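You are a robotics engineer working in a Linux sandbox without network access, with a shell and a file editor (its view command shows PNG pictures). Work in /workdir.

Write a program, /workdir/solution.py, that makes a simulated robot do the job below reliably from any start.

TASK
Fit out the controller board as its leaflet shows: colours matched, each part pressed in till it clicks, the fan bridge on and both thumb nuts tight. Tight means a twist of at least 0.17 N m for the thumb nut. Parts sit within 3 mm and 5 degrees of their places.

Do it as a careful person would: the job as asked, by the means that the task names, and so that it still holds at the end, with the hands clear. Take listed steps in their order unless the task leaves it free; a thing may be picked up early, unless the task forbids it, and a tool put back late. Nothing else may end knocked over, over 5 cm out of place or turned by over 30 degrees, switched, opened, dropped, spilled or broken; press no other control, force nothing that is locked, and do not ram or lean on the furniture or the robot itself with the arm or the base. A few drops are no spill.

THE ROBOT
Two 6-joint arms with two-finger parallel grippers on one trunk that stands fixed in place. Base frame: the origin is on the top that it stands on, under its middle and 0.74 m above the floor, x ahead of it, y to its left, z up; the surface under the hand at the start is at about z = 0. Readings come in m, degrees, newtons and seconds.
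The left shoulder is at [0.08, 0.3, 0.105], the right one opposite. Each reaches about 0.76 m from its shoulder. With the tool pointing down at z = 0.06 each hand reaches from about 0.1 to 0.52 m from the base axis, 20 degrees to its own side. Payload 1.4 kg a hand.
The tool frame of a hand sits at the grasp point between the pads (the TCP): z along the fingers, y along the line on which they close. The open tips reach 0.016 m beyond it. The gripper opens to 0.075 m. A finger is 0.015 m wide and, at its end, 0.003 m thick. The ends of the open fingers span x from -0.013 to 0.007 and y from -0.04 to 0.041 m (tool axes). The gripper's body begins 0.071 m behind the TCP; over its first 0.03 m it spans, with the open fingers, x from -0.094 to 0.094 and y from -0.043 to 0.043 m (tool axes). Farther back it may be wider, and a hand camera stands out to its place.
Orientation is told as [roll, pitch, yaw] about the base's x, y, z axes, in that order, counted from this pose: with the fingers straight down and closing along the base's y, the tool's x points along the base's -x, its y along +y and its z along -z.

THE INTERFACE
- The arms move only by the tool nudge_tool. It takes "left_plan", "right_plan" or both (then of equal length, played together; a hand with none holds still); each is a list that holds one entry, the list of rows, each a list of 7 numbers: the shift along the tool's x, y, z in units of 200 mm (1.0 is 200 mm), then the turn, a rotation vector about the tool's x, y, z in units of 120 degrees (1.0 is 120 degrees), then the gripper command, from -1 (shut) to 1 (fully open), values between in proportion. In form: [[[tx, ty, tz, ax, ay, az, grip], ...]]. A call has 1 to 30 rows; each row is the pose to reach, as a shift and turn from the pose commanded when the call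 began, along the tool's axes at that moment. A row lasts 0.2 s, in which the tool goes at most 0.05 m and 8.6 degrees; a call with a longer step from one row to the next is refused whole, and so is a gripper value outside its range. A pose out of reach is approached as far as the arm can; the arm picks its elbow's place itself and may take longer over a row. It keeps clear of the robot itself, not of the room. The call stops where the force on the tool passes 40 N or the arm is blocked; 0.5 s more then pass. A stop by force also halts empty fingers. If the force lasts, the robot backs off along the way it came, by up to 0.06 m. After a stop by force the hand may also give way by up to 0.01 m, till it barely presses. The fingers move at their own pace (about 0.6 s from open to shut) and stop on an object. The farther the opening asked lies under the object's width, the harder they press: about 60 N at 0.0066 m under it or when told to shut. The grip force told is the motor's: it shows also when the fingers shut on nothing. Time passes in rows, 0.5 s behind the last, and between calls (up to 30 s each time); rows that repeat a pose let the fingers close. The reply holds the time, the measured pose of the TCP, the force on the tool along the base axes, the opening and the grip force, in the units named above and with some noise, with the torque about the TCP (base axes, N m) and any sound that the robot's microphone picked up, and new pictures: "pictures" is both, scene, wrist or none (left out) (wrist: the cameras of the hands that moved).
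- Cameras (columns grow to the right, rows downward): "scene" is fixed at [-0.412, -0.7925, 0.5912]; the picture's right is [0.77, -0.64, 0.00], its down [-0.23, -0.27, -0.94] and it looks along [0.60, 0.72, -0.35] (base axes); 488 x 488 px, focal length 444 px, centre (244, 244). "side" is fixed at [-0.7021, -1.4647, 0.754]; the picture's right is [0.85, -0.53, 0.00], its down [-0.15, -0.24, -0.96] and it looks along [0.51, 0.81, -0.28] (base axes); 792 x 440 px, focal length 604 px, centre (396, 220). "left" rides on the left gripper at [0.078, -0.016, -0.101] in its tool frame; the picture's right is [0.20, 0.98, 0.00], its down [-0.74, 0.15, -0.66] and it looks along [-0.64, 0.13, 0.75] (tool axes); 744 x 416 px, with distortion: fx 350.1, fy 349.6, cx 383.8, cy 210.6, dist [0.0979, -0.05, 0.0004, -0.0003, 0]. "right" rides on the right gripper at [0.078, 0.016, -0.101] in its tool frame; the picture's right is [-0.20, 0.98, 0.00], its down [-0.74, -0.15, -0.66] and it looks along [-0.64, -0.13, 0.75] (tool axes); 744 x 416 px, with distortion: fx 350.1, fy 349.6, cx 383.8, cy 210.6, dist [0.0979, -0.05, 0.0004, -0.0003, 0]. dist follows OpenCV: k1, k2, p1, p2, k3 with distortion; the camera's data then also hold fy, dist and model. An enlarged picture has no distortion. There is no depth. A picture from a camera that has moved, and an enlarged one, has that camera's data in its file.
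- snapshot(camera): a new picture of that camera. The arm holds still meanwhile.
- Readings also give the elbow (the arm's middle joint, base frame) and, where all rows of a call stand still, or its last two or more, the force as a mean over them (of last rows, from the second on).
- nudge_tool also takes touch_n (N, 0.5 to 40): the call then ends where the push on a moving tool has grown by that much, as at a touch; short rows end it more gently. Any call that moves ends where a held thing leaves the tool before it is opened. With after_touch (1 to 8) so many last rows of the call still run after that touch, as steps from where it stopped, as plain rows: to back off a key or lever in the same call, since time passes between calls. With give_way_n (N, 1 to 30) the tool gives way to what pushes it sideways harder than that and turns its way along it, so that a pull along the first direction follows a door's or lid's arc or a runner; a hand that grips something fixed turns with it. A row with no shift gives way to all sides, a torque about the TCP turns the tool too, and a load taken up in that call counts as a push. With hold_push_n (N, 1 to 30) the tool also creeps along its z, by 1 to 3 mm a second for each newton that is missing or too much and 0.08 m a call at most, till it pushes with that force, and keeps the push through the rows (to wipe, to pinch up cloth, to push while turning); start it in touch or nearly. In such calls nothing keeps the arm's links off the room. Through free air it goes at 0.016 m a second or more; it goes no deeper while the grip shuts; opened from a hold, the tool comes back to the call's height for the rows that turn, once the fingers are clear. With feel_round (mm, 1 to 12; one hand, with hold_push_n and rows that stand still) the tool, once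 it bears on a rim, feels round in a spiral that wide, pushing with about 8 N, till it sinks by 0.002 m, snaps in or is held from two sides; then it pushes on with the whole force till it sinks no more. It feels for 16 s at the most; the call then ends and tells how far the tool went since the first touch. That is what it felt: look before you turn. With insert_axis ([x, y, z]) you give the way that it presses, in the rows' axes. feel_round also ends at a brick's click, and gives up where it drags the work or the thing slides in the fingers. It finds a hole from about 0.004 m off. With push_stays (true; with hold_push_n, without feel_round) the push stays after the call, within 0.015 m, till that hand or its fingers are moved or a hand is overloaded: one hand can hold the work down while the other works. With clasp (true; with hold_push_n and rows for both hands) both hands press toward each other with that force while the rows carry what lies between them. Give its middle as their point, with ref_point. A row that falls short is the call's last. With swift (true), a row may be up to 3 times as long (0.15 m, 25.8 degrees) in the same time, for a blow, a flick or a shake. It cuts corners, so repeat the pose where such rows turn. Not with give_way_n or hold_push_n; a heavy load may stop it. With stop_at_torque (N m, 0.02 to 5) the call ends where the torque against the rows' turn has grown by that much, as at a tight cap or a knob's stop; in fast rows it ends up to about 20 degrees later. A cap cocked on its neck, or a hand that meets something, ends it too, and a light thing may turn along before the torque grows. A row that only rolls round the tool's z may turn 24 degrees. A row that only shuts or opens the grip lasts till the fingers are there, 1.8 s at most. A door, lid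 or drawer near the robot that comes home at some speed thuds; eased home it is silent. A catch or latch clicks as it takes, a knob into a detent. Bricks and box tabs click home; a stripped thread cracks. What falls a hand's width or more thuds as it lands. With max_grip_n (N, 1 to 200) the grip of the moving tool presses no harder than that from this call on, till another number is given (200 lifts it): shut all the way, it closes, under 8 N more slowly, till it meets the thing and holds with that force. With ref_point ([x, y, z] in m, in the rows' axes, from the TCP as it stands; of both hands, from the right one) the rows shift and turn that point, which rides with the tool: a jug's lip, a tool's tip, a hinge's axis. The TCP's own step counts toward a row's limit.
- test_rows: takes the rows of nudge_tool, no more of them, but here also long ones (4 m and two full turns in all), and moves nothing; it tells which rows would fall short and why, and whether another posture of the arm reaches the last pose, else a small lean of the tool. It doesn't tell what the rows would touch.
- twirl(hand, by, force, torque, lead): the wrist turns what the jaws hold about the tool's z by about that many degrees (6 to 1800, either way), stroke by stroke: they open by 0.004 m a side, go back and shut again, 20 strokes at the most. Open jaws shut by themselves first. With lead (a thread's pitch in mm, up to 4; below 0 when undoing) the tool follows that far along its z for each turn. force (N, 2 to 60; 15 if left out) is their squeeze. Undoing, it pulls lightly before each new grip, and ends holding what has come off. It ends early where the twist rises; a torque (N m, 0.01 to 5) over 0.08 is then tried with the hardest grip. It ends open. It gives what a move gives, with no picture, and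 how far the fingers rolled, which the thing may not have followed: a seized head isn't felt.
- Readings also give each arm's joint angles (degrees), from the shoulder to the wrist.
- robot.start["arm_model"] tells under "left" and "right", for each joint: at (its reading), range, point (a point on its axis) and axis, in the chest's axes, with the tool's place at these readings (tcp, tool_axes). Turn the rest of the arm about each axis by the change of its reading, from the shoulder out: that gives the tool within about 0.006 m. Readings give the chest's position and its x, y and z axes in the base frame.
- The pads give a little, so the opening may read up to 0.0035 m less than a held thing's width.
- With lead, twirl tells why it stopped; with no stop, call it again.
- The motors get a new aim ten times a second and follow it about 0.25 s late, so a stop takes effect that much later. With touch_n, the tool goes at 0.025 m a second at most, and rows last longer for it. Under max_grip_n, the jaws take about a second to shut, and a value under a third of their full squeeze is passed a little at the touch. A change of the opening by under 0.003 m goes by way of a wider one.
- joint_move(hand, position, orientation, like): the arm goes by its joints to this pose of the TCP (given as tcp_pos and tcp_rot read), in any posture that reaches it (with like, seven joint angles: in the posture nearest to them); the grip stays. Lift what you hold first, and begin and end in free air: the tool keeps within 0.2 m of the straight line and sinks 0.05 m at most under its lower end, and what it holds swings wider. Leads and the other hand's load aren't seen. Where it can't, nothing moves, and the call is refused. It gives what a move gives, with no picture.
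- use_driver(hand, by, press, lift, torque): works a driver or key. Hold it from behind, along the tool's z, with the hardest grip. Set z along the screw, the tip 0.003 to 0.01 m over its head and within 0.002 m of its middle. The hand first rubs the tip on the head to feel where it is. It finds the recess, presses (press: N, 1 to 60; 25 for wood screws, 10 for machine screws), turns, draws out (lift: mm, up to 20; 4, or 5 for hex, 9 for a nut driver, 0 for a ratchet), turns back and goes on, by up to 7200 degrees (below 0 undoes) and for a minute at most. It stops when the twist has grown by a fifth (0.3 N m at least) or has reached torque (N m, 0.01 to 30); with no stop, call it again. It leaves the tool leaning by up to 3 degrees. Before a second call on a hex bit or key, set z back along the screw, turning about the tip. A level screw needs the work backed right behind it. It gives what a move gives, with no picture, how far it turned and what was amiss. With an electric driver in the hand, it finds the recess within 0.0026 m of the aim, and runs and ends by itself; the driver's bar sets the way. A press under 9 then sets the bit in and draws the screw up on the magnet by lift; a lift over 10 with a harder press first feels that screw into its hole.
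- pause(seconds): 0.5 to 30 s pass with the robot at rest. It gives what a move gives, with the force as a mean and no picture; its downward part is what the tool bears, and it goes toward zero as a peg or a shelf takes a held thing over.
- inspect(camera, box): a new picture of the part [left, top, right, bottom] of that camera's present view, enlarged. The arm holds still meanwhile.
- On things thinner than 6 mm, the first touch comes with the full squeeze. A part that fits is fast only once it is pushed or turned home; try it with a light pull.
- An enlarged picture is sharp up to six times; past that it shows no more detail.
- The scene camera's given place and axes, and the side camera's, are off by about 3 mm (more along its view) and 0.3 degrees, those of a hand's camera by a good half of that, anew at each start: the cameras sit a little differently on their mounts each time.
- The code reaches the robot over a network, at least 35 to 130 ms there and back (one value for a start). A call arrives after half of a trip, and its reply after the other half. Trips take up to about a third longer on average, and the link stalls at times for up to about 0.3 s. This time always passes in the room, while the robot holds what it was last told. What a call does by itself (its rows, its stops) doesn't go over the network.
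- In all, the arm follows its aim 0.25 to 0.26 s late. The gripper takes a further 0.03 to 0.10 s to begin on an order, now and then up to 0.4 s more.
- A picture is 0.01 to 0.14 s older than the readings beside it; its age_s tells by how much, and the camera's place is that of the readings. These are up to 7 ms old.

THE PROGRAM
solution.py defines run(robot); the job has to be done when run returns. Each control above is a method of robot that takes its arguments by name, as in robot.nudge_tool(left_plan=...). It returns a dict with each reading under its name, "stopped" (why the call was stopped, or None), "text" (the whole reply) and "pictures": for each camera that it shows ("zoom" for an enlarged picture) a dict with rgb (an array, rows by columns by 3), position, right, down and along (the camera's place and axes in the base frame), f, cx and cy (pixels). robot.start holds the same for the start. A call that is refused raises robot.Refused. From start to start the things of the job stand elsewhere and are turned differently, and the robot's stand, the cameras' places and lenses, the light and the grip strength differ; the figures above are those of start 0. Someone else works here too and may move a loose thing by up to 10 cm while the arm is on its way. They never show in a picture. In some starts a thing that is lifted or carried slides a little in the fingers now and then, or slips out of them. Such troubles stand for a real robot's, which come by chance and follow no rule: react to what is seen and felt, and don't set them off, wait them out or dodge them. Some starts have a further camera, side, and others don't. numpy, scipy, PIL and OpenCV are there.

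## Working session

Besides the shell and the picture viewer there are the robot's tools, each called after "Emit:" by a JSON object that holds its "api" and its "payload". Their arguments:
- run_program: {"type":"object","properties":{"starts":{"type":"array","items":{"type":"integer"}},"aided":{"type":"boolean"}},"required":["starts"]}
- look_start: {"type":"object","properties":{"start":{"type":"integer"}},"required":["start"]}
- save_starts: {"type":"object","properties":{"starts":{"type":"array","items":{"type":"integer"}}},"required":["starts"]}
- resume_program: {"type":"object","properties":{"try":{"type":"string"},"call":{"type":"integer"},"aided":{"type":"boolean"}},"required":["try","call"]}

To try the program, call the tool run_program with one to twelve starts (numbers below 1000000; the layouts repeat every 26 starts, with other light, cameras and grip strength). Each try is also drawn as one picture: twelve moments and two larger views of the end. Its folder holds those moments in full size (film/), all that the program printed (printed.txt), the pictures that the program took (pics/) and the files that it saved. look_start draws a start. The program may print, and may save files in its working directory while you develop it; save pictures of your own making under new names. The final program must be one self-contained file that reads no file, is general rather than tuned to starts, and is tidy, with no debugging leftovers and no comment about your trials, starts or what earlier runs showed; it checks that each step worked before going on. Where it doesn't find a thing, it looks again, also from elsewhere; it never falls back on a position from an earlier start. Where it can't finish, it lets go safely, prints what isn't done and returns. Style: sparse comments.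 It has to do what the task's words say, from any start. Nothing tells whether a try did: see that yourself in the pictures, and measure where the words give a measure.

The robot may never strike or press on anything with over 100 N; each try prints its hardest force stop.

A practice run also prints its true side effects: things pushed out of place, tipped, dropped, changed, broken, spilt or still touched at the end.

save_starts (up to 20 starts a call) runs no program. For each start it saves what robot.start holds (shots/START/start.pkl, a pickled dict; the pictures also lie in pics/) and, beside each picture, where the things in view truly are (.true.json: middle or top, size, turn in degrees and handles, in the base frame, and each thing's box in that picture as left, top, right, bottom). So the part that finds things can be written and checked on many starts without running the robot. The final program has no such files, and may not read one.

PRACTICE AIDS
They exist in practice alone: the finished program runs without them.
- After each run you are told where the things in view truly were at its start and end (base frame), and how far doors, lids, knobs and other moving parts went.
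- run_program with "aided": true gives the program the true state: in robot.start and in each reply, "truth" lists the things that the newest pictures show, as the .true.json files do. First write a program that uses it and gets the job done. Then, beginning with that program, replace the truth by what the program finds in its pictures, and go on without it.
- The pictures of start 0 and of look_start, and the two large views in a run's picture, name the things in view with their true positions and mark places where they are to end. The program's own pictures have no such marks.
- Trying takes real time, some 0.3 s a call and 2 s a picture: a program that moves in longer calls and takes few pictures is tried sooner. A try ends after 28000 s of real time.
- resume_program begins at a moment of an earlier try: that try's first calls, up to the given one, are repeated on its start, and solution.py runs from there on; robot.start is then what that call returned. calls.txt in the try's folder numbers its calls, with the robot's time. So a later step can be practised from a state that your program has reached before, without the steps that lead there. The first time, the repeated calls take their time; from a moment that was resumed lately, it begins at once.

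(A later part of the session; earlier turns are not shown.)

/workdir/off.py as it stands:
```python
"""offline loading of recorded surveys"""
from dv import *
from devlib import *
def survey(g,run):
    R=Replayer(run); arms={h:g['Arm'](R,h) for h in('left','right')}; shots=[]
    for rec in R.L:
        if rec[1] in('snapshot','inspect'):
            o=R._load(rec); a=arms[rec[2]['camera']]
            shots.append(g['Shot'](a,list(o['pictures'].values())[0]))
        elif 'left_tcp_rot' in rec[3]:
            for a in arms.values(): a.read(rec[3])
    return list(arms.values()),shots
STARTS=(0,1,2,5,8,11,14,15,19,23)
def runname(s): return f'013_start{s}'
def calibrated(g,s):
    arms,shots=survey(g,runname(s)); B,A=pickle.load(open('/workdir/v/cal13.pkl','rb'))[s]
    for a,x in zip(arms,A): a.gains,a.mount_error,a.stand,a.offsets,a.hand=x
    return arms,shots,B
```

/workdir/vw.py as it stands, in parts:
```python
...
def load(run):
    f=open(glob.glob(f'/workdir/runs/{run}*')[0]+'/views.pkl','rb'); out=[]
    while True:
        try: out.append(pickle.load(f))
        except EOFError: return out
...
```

View /workdir/v/a.png

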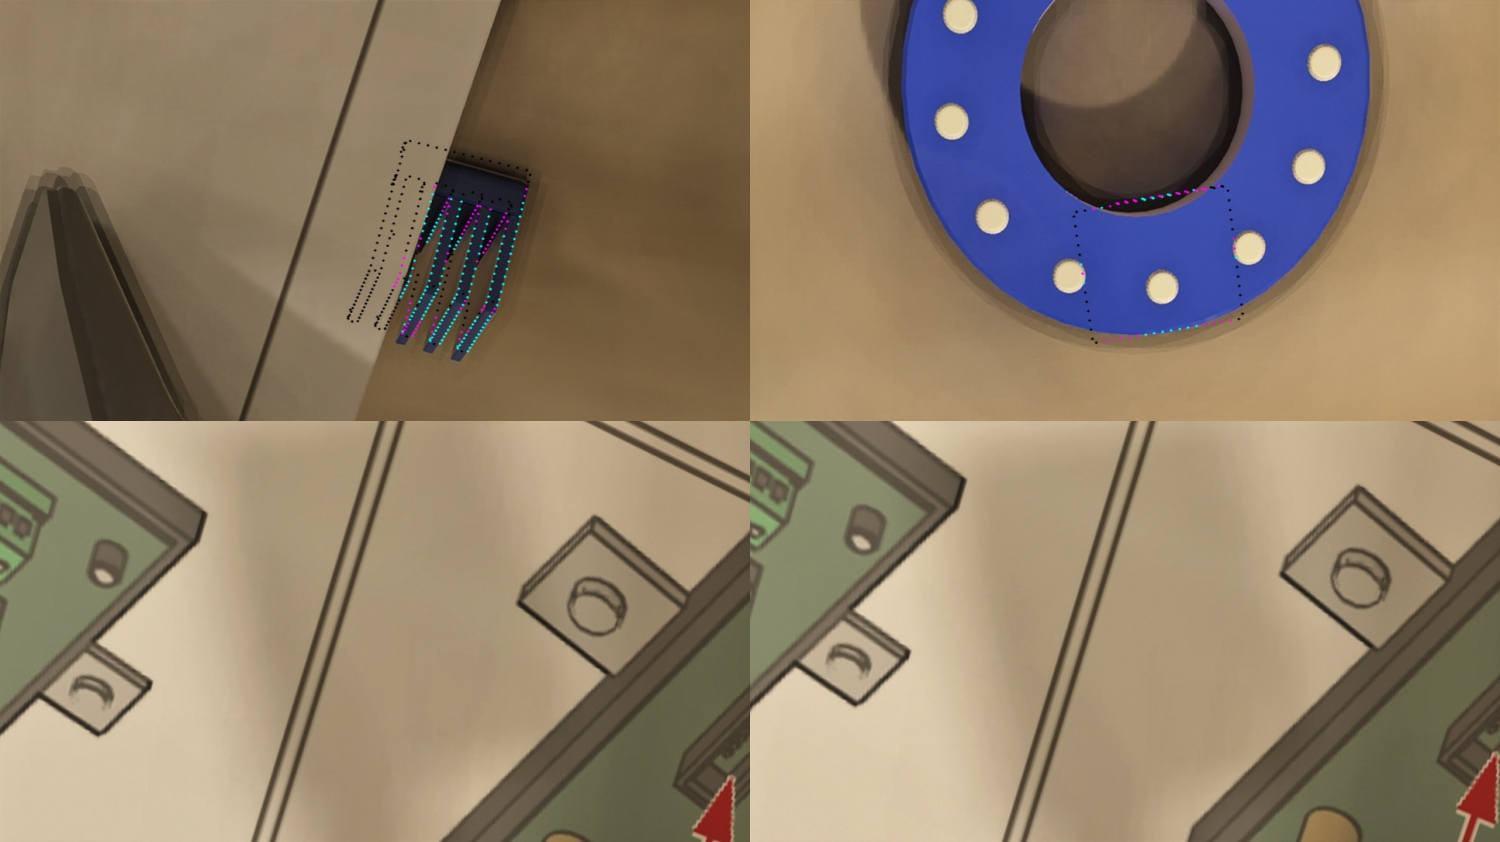

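```bash
cd /workdir; cat src/h_map.py; python - <<'E'
import json,glob,cv2,numpy as np
for f in glob.glob('shots/125/pics/*left.true.json'):
    d=json.load(open(f))
    d=d if isinstance(d,list) else d.get('things',d)
    for t in d: print(json.dumps(t)[:160])
a=cv2.imread('shots/125/pics/000_left.png'); b=cv2.imread('shots/125/pics/000_scene.png')
a=cv2.resize(a,None,fx=1.3,fy=1.3); b=cv2.resize(b,(a.shape[0],a.shape[0]))
cv2.imwrite('v/a.png',np.hstack([a,b]))
E
```

```text
# ---------------------------------------------------------------- what stands on the table

CELL = 0.002
MAP_CORNER = np.array([-0.2, -0.86, 0.0])
MAP = level_grid(MAP_CORNER, CELL, (480, 860))


def map_cells(points):
    cells = np.clip(((points - MAP_CORNER)[..., :2] / CELL + 0.5).astype(int), 0, np.subtract(MAP.shape[:2], 1))
    return cells[..., 0], cells[..., 1]


def widened(heights, cells):
    return cv2.dilate(heights, cv2.getStructuringElement(cv2.MORPH_ELLIPSE, (2 * cells + 1,) * 2))


def clutter_heights(views, known):
    """How high the things that aren't known can be, carved out by the sight lines that end on bare wood."""
    bare = [(suitability(view.image[::2, ::2])[..., WOOD] > 0.6)[:view.size[1] // 2, :view.size[0] // 2]
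            | view.covered(known, 2)[:view.size[1] // 2, :view.size[0] // 2] for view in views]
    heights = np.zeros(MAP.shape[:2], np.float32)
    solid = np.ones(heights.shape, bool)
    for level in np.arange(0.002, 0.1, 0.004):
        points = MAP[solid] + Z * level
        seen, free = np.zeros((2, len(points)))
        for view, mask in zip(views, bare):
            pixels = view.project(points)
            shown = view.sees(pixels)
            columns, rows = (pixels[shown] / 2 + 0.5).astype(int).T
            seen += shown
            free[shown] += mask[rows, columns]
        solid[solid] = (free <= 0.3 * seen) & ((seen > 0) | (level < 0.03))
        heights[solid] = level + 0.002
    return cv2.morphologyEx(heights, cv2.MORPH_OPEN, CROSS)


def body_heights(bodies):
    heights = np.zeros(MAP.shape[:2], np.float32)
    for shape, pose in bodies:
        corners = apply(pose, shape.corners)
        area = tuple(slice(low, high + 1) for low, high in zip(map_cells(corners.min(0)), map_cells(corners.max(0))))
        above = corners.mean(0) + 30 * Z
        rays = unit(MAP[area] - above)
        tops = above[2] + cast([(shape, pose)], above, rays.reshape(-1, 3))[0].reshape(rays.shape[:2]) * rays[..., 2]
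        heights[area] = np.maximum(heights[area], tops)
    return heights


def survey_parts(views, wanted, board, known, refuted=()):
    """The best matches for the wanted kinds, apart from each other, known bodies and places refuted twice."""
    shares, grid = merged_shares(views, MAP_CORNER + Z * 0.012, CELL, MAP.shape[:2])
    reach = np.hypot(MAP[..., 0] - 0.06, np.abs(MAP[..., 1]) - 0.3)
    afar = (reach > 0.66) | (np.linalg.norm(MAP - board[:3, 3], axis=2) > 0.55) | (MAP[..., 0] < -0.09)
    shares[afar | (np.linalg.norm(MAP - MAST, axis=2) < 0.06) | (body_heights(known) > 0)] = 0
    places = [(kind, spot) for kind in KINDS if kind in wanted for spot in spots(shares, grid, kind)]
    left, chosen = list(wanted), []
    for least, rests in ((0.58, 1), (0.35, None)):
        matches = [recognise(views, kind, spot, kind.rests[:rests]) for kind, spot in places
                   if kind in left and apart(spot, chosen)]
        for match in sorted(filter(None, matches), key=lambda match: -match.merit):
            doubts = sum(kind is match.kind and not apart(place, [match]) for kind, place in refuted)
            if match.merit > least and match.kind in left and apart(match.middle, chosen) and doubts < 2:
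                chosen.append(match)
                left.remove(match.kind)
    return chosen


def strays(views, kind, board, known):
    """The places over the board where the views show the kind's colour though no known body has it there."""
    cell = 0.003
    points = apply(board, np.moveaxis(np.indices((94, 66, 22)), 0, -1) * cell - [0.14, 0.098, 0.009])
    votes, seen = np.zeros((2, *points.shape[:3]))
    for view in views:
        eye, shares = view.pose[:3, 3], suitability(view.image[::2, ::2])[..., kind.colour]
        reach, colour, _, _ = cast(known, eye, view.rays(np.indices(shares.shape).reshape(2, -1).T[:, ::-1] * 2.0))
        shares[ndimage.binary_dilation((colour == kind.colour).reshape(shares.shape), iterations=2)] = 0
        pixels = view.project(points)
        shown = view.sees(pixels)
        cells = tuple((pixels[shown] / 2 + 0.5).astype(int).T[::-1])
        in_front = np.linalg.norm(points[shown] - eye, axis=1) < reach.reshape(shares.shape)[cells]
        votes[shown] += shares[cells] * in_front
        seen += shown
    agreement = (votes / np.maximum(seen, 2)) ** 2
    response = ndimage.gaussian_filter(agreement, 0.3 * kind.shape.radius / cell, mode="constant")
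    dev("  strays", [(points[tuple(peak)] / MM, round(float(response[tuple(peak)]), 2)) for peak in peaks(response, 9, 0.02, 4)])  #dev
    return [points[tuple(peak)] for peak in peaks(response, 9, 0.06, 3)]


def apart(spot, matches):
    return all(np.linalg.norm((spot - match.middle)[:2]) > min(0.015, 1.2 * match.kind.shape.radius)
               for match in matches)
{"name": "fan bridge", "centre": [0.448, 0.2, 0.007], "size": [0.222, 0.04, 0.014], "yaw": -90.0, "tilt": 0, "foot_top_z": [0.0, 0.014], "box": [23, 72, 400, 18
{"name": "red driver module", "centre": [0.242, 0.356, 0.011], "size": [0.023, 0.033, 0.022], "yaw": 93.0, "tilt": 0, "foot_top_z": [0.0, 0.022]}
{"name": "red heat sink", "centre": [0.493, 0.296, 0.009], "size": [0.014, 0.014, 0.017], "yaw": -41.0, "tilt": 0, "foot_top_z": [0.0, 0.017], "box": [352, 193,
{"name": "blue driver module", "centre": [0.198, 0.099, 0.011], "size": [0.023, 0.033, 0.022], "yaw": -97.0, "tilt": 0, "foot_top_z": [0.0, 0.022]}
{"name": "yellow driver module", "centre": [0.564, 0.475, 0.011], "size": [0.023, 0.033, 0.022], "yaw": -122.0, "tilt": 0, "foot_top_z": [0.0, 0.022]}
{"name": "yellow heat sink", "centre": [0.511, 0.487, 0.009], "size": [0.014, 0.014, 0.017], "yaw": -27.0, "tilt": 0, "foot_top_z": [0.0, 0.017], "box": [569, 2
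{"name": "purple driver module", "centre": [0.311, 0.359, 0.011], "size": [0.023, 0.033, 0.022], "yaw": -72.0, "tilt": 0, "foot_top_z": [0.0, 0.022]}
{"name": "purple heat sink", "centre": [0.517, 0.26, 0.009], "size": [0.014, 0.014, 0.017], "yaw": -91.0, "tilt": 0, "foot_top_z": [0.0, 0.017], "box": [305, 21
{"name": "terminal block", "centre": [0.505, 0.115, 0.011], "size": [0.023, 0.014, 0.021], "yaw": -22.0, "tilt": 0, "foot_top_z": [0.0, 0.021], "box": [85, 171,
{"name": "terminal block", "centre": [0.158, 0.278, 0.011], "size": [0.023, 0.014, 0.021], "yaw": 80.0, "tilt": 0, "foot_top_z": [0.0, 0.021]}
{"name": "terminal block", "centre": [0.09, 0.018, 0.011], "size": [0.023, 0.014, 0.021], "yaw": -31.0, "tilt": 0, "foot_top_z": [0.0, 0.021]}
{"name": "terminal block", "centre": [0.463, -0.013, 0.011], "size": [0.023, 0.014, 0.021], "yaw": 167.0, "tilt": 0, "foot_top_z": [0.0, 0.021]}
{"name": "processor module", "centre": [0.437, 0.41, 0.01], "size": [0.052, 0.022, 0.02], "yaw": 72.0, "tilt": 0, "foot_top_z": [0.0, 0.02], "box": [498, 139, 5
{"name": "relay", "centre": [0.507, 0.199, 0.016], "size": [0.026, 0.026, 0.032], "yaw": -84.0, "tilt": 0, "foot_top_z": [0.0, 0.032], "box": [201, 188, 238, 21
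{"name": "red fuse", "centre": [0.548, -0.042, 0.015], "size": [0.009, 0.029, 0.029], "yaw": -57.0, "tilt": 0, "foot_top_z": [0.0, 0.029]}
{"name": "blue fuse", "centre": [0.477, 0.026, 0.015], "size": [0.009, 0.029, 0.029], "yaw": -113.0, "tilt": 0, "foot_top_z": [0.0, 0.029]}
```

View /workdir/v/a.png

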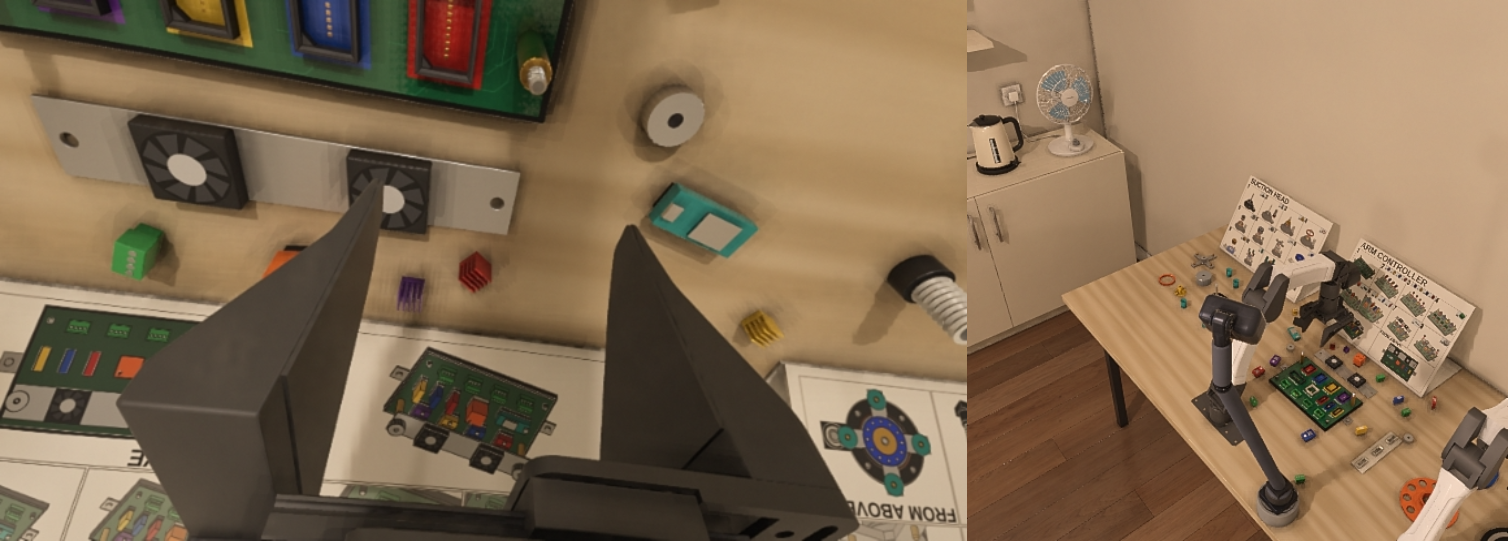

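```bash
cd /workdir; cat dev.py | head -120; cat c7.py | head -40
```

```text
import sys,pickle,time,os
sys.path.insert(0,'/workdir')
from dv import draw
from devlib import Recorder
LOG=None; ROBOT=[None]; NP=[0]; T0=time.time()
def dev(*a):
    global LOG
    if LOG is None: LOG=open('log.txt','w')
    np.set_printoptions(precision=1,suppress=True,linewidth=200)
    r=ROBOT[0]; print(f'[{r.n} {r.t:.0f}s {time.time()-T0:.0f}]' if r else '',*[np.round(x,4) if isinstance(x,float) else tuple(x) if isinstance(x,Key) else x for x in a],file=LOG,flush=True)
def dev_show(view,fits,tag):
    NP[0]+=1; cv2.imwrite(f'fit{NP[0]:03d}_{tag}.jpg',draw(view,fits,1.3)); return NP[0]
def dev_calibration(job):
    C=job.calibration
    e=np.array([step_between(C.board,sh.camera()@r)/POSE_UNITS for sh,(r,w) in C.sightings.items()])
    dev('calib',[C.count(a) for a in job.arms],'rms',np.sqrt((e**2).mean(0)).round(2).tolist(),'stand',(C.values*C.doubt)[3:6]/[MM,DEG,DEG],[a.offsets/DEG for a in job.arms],[a.hand[:3,3]/MM for a in job.arms],[a.mount_error/MM for a in job.arms],C.board[:2,3].round(4).tolist(),round(yaw_of(C.board)/DEG,1))
def dev_examine(shot,part,match,others):
    v=shot.view(); pic=dict(shot.picture); pic['rgb']=cv2.imencode('.png',pic['rgb'])[1]
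    pickle.dump(dict(i=NP[0]+1,n=ROBOT[0].n,kind=part.kind.name,former=part.pose,found=match and match.pose,board=others[3][1],fitted=FITTED[:],picture=pic,camera=shot.camera(),tool=shot.tool(),gains=shot.arm.gains,gap=shot.gap,width=shot.gap,side=shot.arm.side),open('examines.pkl','ab'))
    if not match: return dev('examine',dev_show(v,[],'ex'),part.kind.name,None)
    F=Fit([v],part.kind.shape,match.pose,[1e-5]*6,others,spans=(.7,))
    P=min(match.pose@part.kind.turns,key=lambda pose:np.linalg.norm(step_between(part.pose,pose)[3:]))
    dev('examine',dev_show(v,[F],'ex'),part.kind.name,round(float(match.merit),2),round(F.quality,2),step_between(part.pose,P)/POSE_UNITS)
def dev_sight(job,shot,view,tool,held,fit,host):
    h=job.hold; pic=dict(shot.picture); pic['rgb']=cv2.imencode('.png',pic['rgb'])[1]
    pickle.dump(dict(i=NP[0]+1,n=ROBOT[0].n,kind=h.part.kind.name,held=held,fit=inv(tool)@fit.pose,host=host.pose,width=h.width,board=job.board,fitted=FITTED[:],picture=pic,camera=shot.camera(),tool=tool,gains=shot.arm.gains,gap=shot.gap,side=shot.arm.side),open('sights.pkl','ab'))
    dev('sight',dev_show(view,[fit,host],'si'),round(fit.quality,2),fit.count,round(host.quality,2),host.count,'inhand',step_between(held,inv(tool)@fit.pose)/POSE_UNITS,'host',step_between(job.board,host.pose)/POSE_UNITS)
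def dev_seated(job,seat,turn):
    hold=job.hold; arm=hold.arm
    if seat.kind in (BRIDGE,NUT): return
    held=hold.pose; arm.play([arm.pushing(arm.joints,-2*Z)]*2)
    b=job.sight(); true=inv(arm.pose)@b@seat.pose@turn
    dev('SEATED',seat.kind.name,arm.side,round(hold.width*1e3),'true-held(tool)',step_between(held,true)/POSE_UNITS,'true-now',step_between(hold.pose,true)/POSE_UNITS)
def checkpoint(job,i):
    C=job.calibration; name=lambda a:a.side
    d=dict(i=i,n=ROBOT[0].n,clutter=np.float16(job.clutter),working=job.working and job.working.side,first=C.first,values=C.values,
        parts=[(p.kind.name,p.pose,p.merit,False) for p in job.parts],fitted=FITTED[:],
        arms=[dict(gains=a.gains,mount_error=a.mount_error,opening=a.opening,aim=a.aim,adrift=a.adrift,reply={k:v for k,v in a.reply.items() if k!='pictures'},shot=(dict(a.first_shot.picture),a.first_shot.mount)) for a in job.arms])
    for a in d['arms']: a['shot'][0]['rgb']=None
    pickle.dump(d,open(f'ck{i:02d}.pkl','wb')); dev('CHECKPOINT',i,'call',ROBOT[0].n)
FITTED=[]
_mark=Job.reassemble
SEATS=PART_SEATS+TOP_SEATS
def _mark2(s): FITTED[:]=[(seat.kind.name,P) for seat,P in s.filled.items()]; _mark(s)
Job.reassemble=_mark2
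def dev_views(job,views,point,radius):
    out=[]
    for v in views:
        sh=v.shot; pic=dict(sh.picture); pic['rgb']=cv2.imencode('.png',pic['rgb'])[1]
        out.append(dict(picture=pic,camera=v.pose,raw=sh.camera(),tool=sh.tool(),gains=sh.arm.gains,gap=sh.gap,side=sh.arm.side))
    pickle.dump(dict(n=ROBOT[0].n,views=out,point=point,radius=radius,board=job.board,fitted=FITTED[:],dropped=DROPPED[:],parts=[(p.kind.name,p.pose,p.perched) for p in job.parts]),open('views.pkl','ab'))
    dev('  views',round(radius*1e3),[(round(v.host[0],2),v.host[1],v.host[2][:3].round(1).tolist()) for v in views])
def dev_perched(job,views,match,others):
    F=Fit(views,match.kind.shape,match.pose,[1e-5]*6,others,spans=(.7,)); NP[0]+=1
    if views: cv2.imwrite(f'fit{NP[0]:03d}_pe.jpg',np.hstack([draw(v,[F],1.3,400) if any(o.view is v for o in getattr(F,'outlines',[])) else np.zeros((400,400,3),np.uint8) for v in views]))
    dev('NOTE perched',NP[0],match.kind.name,round(float(match.merit),2),round(F.quality,2),apply(inv(job.board),match.middle)/MM,match.pose[2,:3].round(2).tolist())
DROPS=0; DROPPED=[]; RNG=np.random.default_rng()
def dev_drop(job,seat,target):
    if seat.kind is BRIDGE or any(s==SEATS.index(seat) for s,_,_ in DROPPED) or RNG.random()>=DROPS: return
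    hold=job.hold; arm=hold.arm; g=job.ground(hold.part)
    for _ in range(50):
        d=np.r_[RNG.uniform(-1,1,2)*RNG.choice([.004,.02,.05]),0]; place=shifted(target,d)
        if (np.abs(apply(inv(job.board),place[:3,3]))[:2]>[.115,.075]).any(): continue
        P=apply(place,seat.kind.shape.skin(4)); H=hand_at((place@inv(hold.pose))[None],np.array([hold.width+.012]))[0]
        up=max((g.most[(0,*map_cells(Q))]-Q[:,2]).max() for Q in (P,H))
        place=shifted(place,Z*(max(up,-.02)+RNG.uniform(.005,.025))); break
    job.carry(place); arm.grip(hold.width+.012); arm.grip(0)
    DROPPED.append((SEATS.index(seat),seat.kind.name,place)); dev('NOTE dropped',seat.kind.name,apply(inv(job.board),place[:3,3])/MM,arm.gap)
    raise Failed('dropped on purpose')
def restore(robot,f):
    d=pickle.load(open(f,'rb')); K={k.name:k for k in KINDS}; robot.n=d['n']
    pics={}
    for side,a in zip(('left','right'),d['arms']): pics[side]=dict(a['shot'][0],rgb=np.zeros((416,744,3),np.uint8))
    robot.start=dict(d['arms'][0]['reply'],pictures=pics); job=Job(robot)
    for arm,a in zip(job.arms,d['arms']):
        arm.read(a['reply']); arm.gains,arm.mount_error,arm.opening,arm.aim=a['gains'],a['mount_error'],a['opening'],a['aim']; arm.first_shot.mount=a['shot'][1]; arm.adrift=a.get('adrift',False)
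        if d['working']==arm.side: job.working=arm
    job.calibration=C=Calibration(job.arms,d['first']); C.values=d['values']; C._adopt(C.values); job.clutter=np.float32(d['clutter'])
    job.parts=[Part(K[n],P,m) for n,P,m,f in d['parts'] if not f]; job.filled={s:P for s in SEATS for n,P in d['fitted'] if np.allclose(P[:3,3],s.pose[:3,3])}
    FITTED[:]=d['fitted']
    job.assembly=Shape(BOARD.shape.pieces+[piece.placed(P) for n,P in FITTED for piece in K[n].shape.pieces],2.0)
    return job,d['i']
RESUME=None; ONLY=None
dev_checkpoint=checkpoint; whole_run=run
def run(robot):
    ROBOT[0]=robot=Recorder(robot); seats=SEATS
    if ONLY is None and not RESUME:
        whole_run(robot); return dev('END',len(FITTED),'fitted',__import__('resource').getrusage(0).ru_maxrss//1024,'MB',round(time.process_time()),'cpu s')
    if RESUME: job,i0=restore(robot,'/workdir/runs/'+RESUME)
    else: job=Job(robot); job.prepare(); i0=0
    for i in (range(i0,len(seats)) if ONLY is None else ONLY):
        checkpoint(job,i)
        why=job.fill(seats[i]); job.secure()
        if why: print('Not done:',seats[i].kind.name,why); dev('NOT FITTED',why)
    job.check_seats()
    checkpoint(job,(ONLY[-1] if ONLY else len(seats)-1)+1)
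    job.park(); dev('END',__import__('resource').getrusage(0).ru_maxrss//1024,'MB',round(time.process_time()),'cpu s')
from off import *
import sys
load_src(globals(),'j'); dev=print
K={k.name:k for k in KINDS}
for run in sys.argv[1:]:
    R=Replayer(run); arms=[Arm(R,h) for h in('left','right')]
    B,A=pickle.load(open(f'v/cal_{run}.pkl','rb'))
    for a,x in zip(arms,A): a.gains,a.mount_error,a.stand,a.offsets,a.hand=x
    U,clutter=pickle.load(open(f'v/stock_{run}.pkl','rb')); clutter=np.float32(clutter); U=[[K[n],P] for n,P,m in U]; done=[]
    for S in PART_SEATS+TOP_SEATS:
        k=S.kind; c=[u for u in U if u[0] is k and not any(u is d for d in done)]
        if not c: continue
        u=min(c,key=lambda u:u[1][:3,3]@B[:3,0]); G=Ground(clutter,[(BOARD.shape,B)]+[(ARM_FOOT,a.foot) for a in arms]+[(v[0].shape,v[1]) for v in U if v is not u])
        for i in range(4):
            t=time.time(); M=G.plan(arms,k,u[1],B@S.pose,set())
            if not M: print(run,k.name,'NONE'); break
            m=M[0]; T=m.source@m.grasp.tool; q=m.arm.joints_for(T[None]); c=body_clearance(m.arm,q,m.grasp.opening)[0]
            if m.cost>2 or i: print(run,'  '*i,k.name,u[1][:2,3].round(2).tolist(),round(u[1][2,2],2),'cost',round(m.cost,1),m.final,m.arm.side,tuple(m.grasp.key),'clear',round(c*1e3),'J3',round(q[0,2]/DEG),round(m.arm.joints_for(m.target@m.grasp.tool)[2]/DEG),round(time.time()-t),'s')
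            if m.final: break
            u[1]=m.target@inv(m.grasp.landing)@m.grasp.rest
        done.append(u); u[1]=B@S.pose
```

Emit:
{"api": "look_start", "payload": {"start": 125}}

```text
t: 0.0
left_tcp_pos: [0.3964, 0.2959, 0.1117]
left_tcp_rot: [-0.3, 1.1, 0.2]
left_ft_force: [0.0, -0.7, -0.4]
left_wrist_torque: [0.01, -0.02, -0.01]
left_finger_gap: 0.075
left_grip_force: 0.0
left_joint angles: [0.4, 25.3, 0.0, 76.8, 79.0, 89.6, 0.6]
left_elbow: [0.1933, 0.2979, 0.346]
right_tcp_pos: [0.3986, -0.2965, 0.1197]
right_tcp_rot: [0.2, 1.4, -0.2]
right_ft_force: [-0.9, 0.6, -1.2]
right_wrist_torque: [-0.03, -0.02, 0.03]
right_finger_gap: 0.0748
right_grip_force: 0.1
right_joint angles: [0.4, 26.3, 0.0, 73.6, 81.5, 89.8, 0.6]
right_elbow: [0.1957, -0.2997, 0.3412]
chest position: [0.0001, -0.0, 0.1051]
chest axes: [[1.0, 0.0, 0.0], [0.0, 1.0, 0.0], [0.0, 0.0, 1.0]]
pictures: runs/043_start125/pics/000_scene.png, runs/043_start125/pics/000_right.png, runs/043_start125/pics/000_left.png, runs/043_start125/pics/000_side.png
```

```bash
cd /workdir; python - <<'E'
import pickle,numpy as np,cv2
np.set_printoptions(precision=3,suppress=True)
d=pickle.load(open('runs/041_start125/ck05.pkl','rb'))
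for n,P,m,f in d['parts']: print(n,P[:3,3],round(m,2))
c=np.float32(d['clutter']); im=cv2.applyColorMap(np.uint8(np.clip(c/0.1,0,1)*255),cv2.COLORMAP_JET)
for n,P,m,f in d['parts']:
    i,j=((P[:2,3]-[-0.2,-0.86])/0.002).astype(int); cv2.circle(im,(int(j),int(i)),5,(255,255,255) if 'blue heat' in n else (0,0,0),1)
im=im[::-1,::-1]
cv2.imwrite('v/a.png',cv2.resize(im,None,fx=1.7,fy=1.7))
f=open('runs/041_start125/examines.pkl','rb')
while True:
    try: r=pickle.load(f)
    except EOFError: break
    if r['i'] in (22,): print(r['camera'],r['tool'],r['former'],r['found'])
E
```

```text
fan bridge [0.436 0.194 0.   ] 0.93
thumb nut [0.389 0.367 0.001] 0.8
thumb nut [ 0.391 -0.082  0.   ] 0.74
[[ 0.33   0.408  0.851  0.456]
 [ 0.884  0.182 -0.43   0.467]
 [-0.331  0.895 -0.3    0.105]
 [ 0.     0.     0.     1.   ]] [[-0.782  0.499  0.374  0.566]
 [ 0.321  0.836 -0.445  0.411]
 [-0.534 -0.228 -0.814  0.059]
 [ 0.     0.     0.     1.   ]] [[ 0.543 -0.84  -0.     0.627]
 [ 0.84   0.543 -0.     0.433]
 [ 0.     0.     1.     0.   ]
 [ 0.     0.     0.     1.   ]] [[ 0.26  -0.966 -0.     0.632]
 [ 0.966  0.26  -0.001  0.439]
 [ 0.001  0.     1.     0.   ]
 [ 0.     0.     0.     1.   ]]
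```

View /workdir/v/a.png

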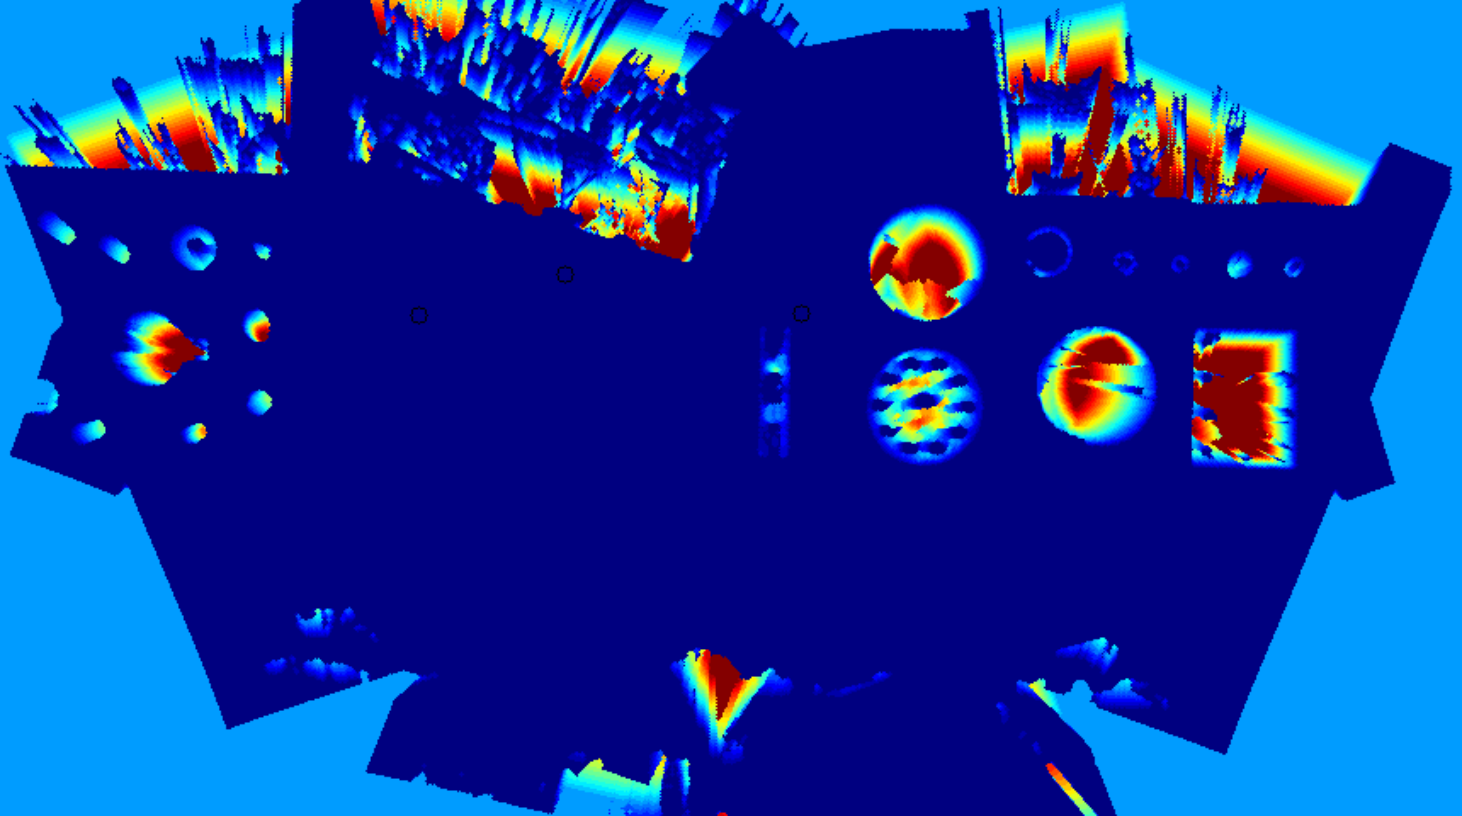

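```bash
cd /workdir; ls -d runs/*_start{21,47,73,99,125} 2>/dev/null; for d in runs/*_start47; do echo $d; grep -A14 "CHECKPOINT 5 " $d/log.txt | cut -c1-170; done
```

```text
runs/030_start47
runs/031_start47
runs/037_start47
runs/038_start47
runs/041_start125
runs/043_start125
runs/030_start47
runs/031_start47
[149 328s 385] CHECKPOINT 5 call 149
[149 328s 386] plan blue heat sink left (0, 0, 1, -40, 0, 0) final True cost 4.5
[152 337s 391] examine 12 blue heat sink 1.01 0.98 [ 2.7 -3.7  1.2 -0.   0.   9.5]
[152 337s 392] plan blue heat sink left (0, 0, 1, -45, 0, -1) final False cost 6.8
[154 345s 398] examine 13 blue heat sink 0.79 0.71 [-1.4  2.   0.4  0.   0.   2.7]
[156 352s 402] TROUBLE blue heat sink Failed('the fingers met something')
[157 354s 404] plan blue heat sink left (0, 0, 1, -45, 0, 3) final False cost 6.4
[159 360s 410] examine 14 blue heat sink 0.82 0.85 [ 0.7 -0.6  0.5  0.1 -0.  -3.1]
[160 366s 414] TROUBLE blue heat sink Failed('the fingers met something')
[161 367s 417] plan blue heat sink left (0, 0, -1, -45, 0, 3) final False cost 6.4
[163 374s 423] examine 15 blue heat sink 0.82 0.87 [ 1.4  0.1 -0.7  0.1 -0.   0.5]
[164 378s 425] TROUBLE blue heat sink Failed('the fingers met something')
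[165 379s 428] plan blue heat sink left (0, 0, -1, -45, 0, -1) final False cost 6.8
[167 386s 432] examine 16 blue heat sink 0.85 0.87 [ 0.3 -0.9  0.1 -0.   0.  -0.1]
[168 389s 434] TROUBLE blue heat sink Failed('the fingers met something')
runs/037_start47
runs/038_start47
[157 351s 575] CHECKPOINT 5 call 157
[157 351s 578] plan blue heat sink left (0, 0, 1, -40, 0, 0) final True cost 4.3
[160 361s 583] examine 14 blue heat sink 1.05 0.98 [ 2.3 -2.7  1.1  0.  -0.   5.7]
[160 361s 584] plan blue heat sink left (0, 0, 1, -45, 0, -1) final False cost 6.8
[162 369s 589] examine 15 blue heat sink 0.96 0.93 [ 0.6  0.7  0.6  0.1 -0.   0.3]
[163 373s 590] TROUBLE blue heat sink Failed('the fingers met something')
[164 374s 593] plan blue heat sink left (0, 0, -1, -45, 0, -1) final False cost 6.8
[166 381s 598] examine 16 blue heat sink 0.94 0.89 [-0.1  0.6 -0.2 -0.  -0.  -0.2]
[167 385s 600] TROUBLE blue heat sink Failed('the fingers met something')
[168 386s 602] plan blue heat sink left (0, 0, 1, -45, -10, 3) final False cost 7.0
[170 394s 607] examine 17 blue heat sink 1.01 0.95 [-0.1 -0.5  0.3 -0.   0.  -0.1]
[173 401s 611] picked [ 0.5 -0.2 -0.8] gap 0.0132 w 0.014
[177 410s 619]   rival 0.43 0.43
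[177 410s 619] sight 18 0.43 114 0.0 0 inhand [-0.8 -0.2 -0.6 -0.1  0.4  0.1] host [0. 0. 0. 0. 0. 0.]
[181 417s 622] plan blue heat sink left (0, 1, 1, 0, 0, 0) final True cost 0.1
grep: runs/037_start47/log.txt: No such file or directory
```

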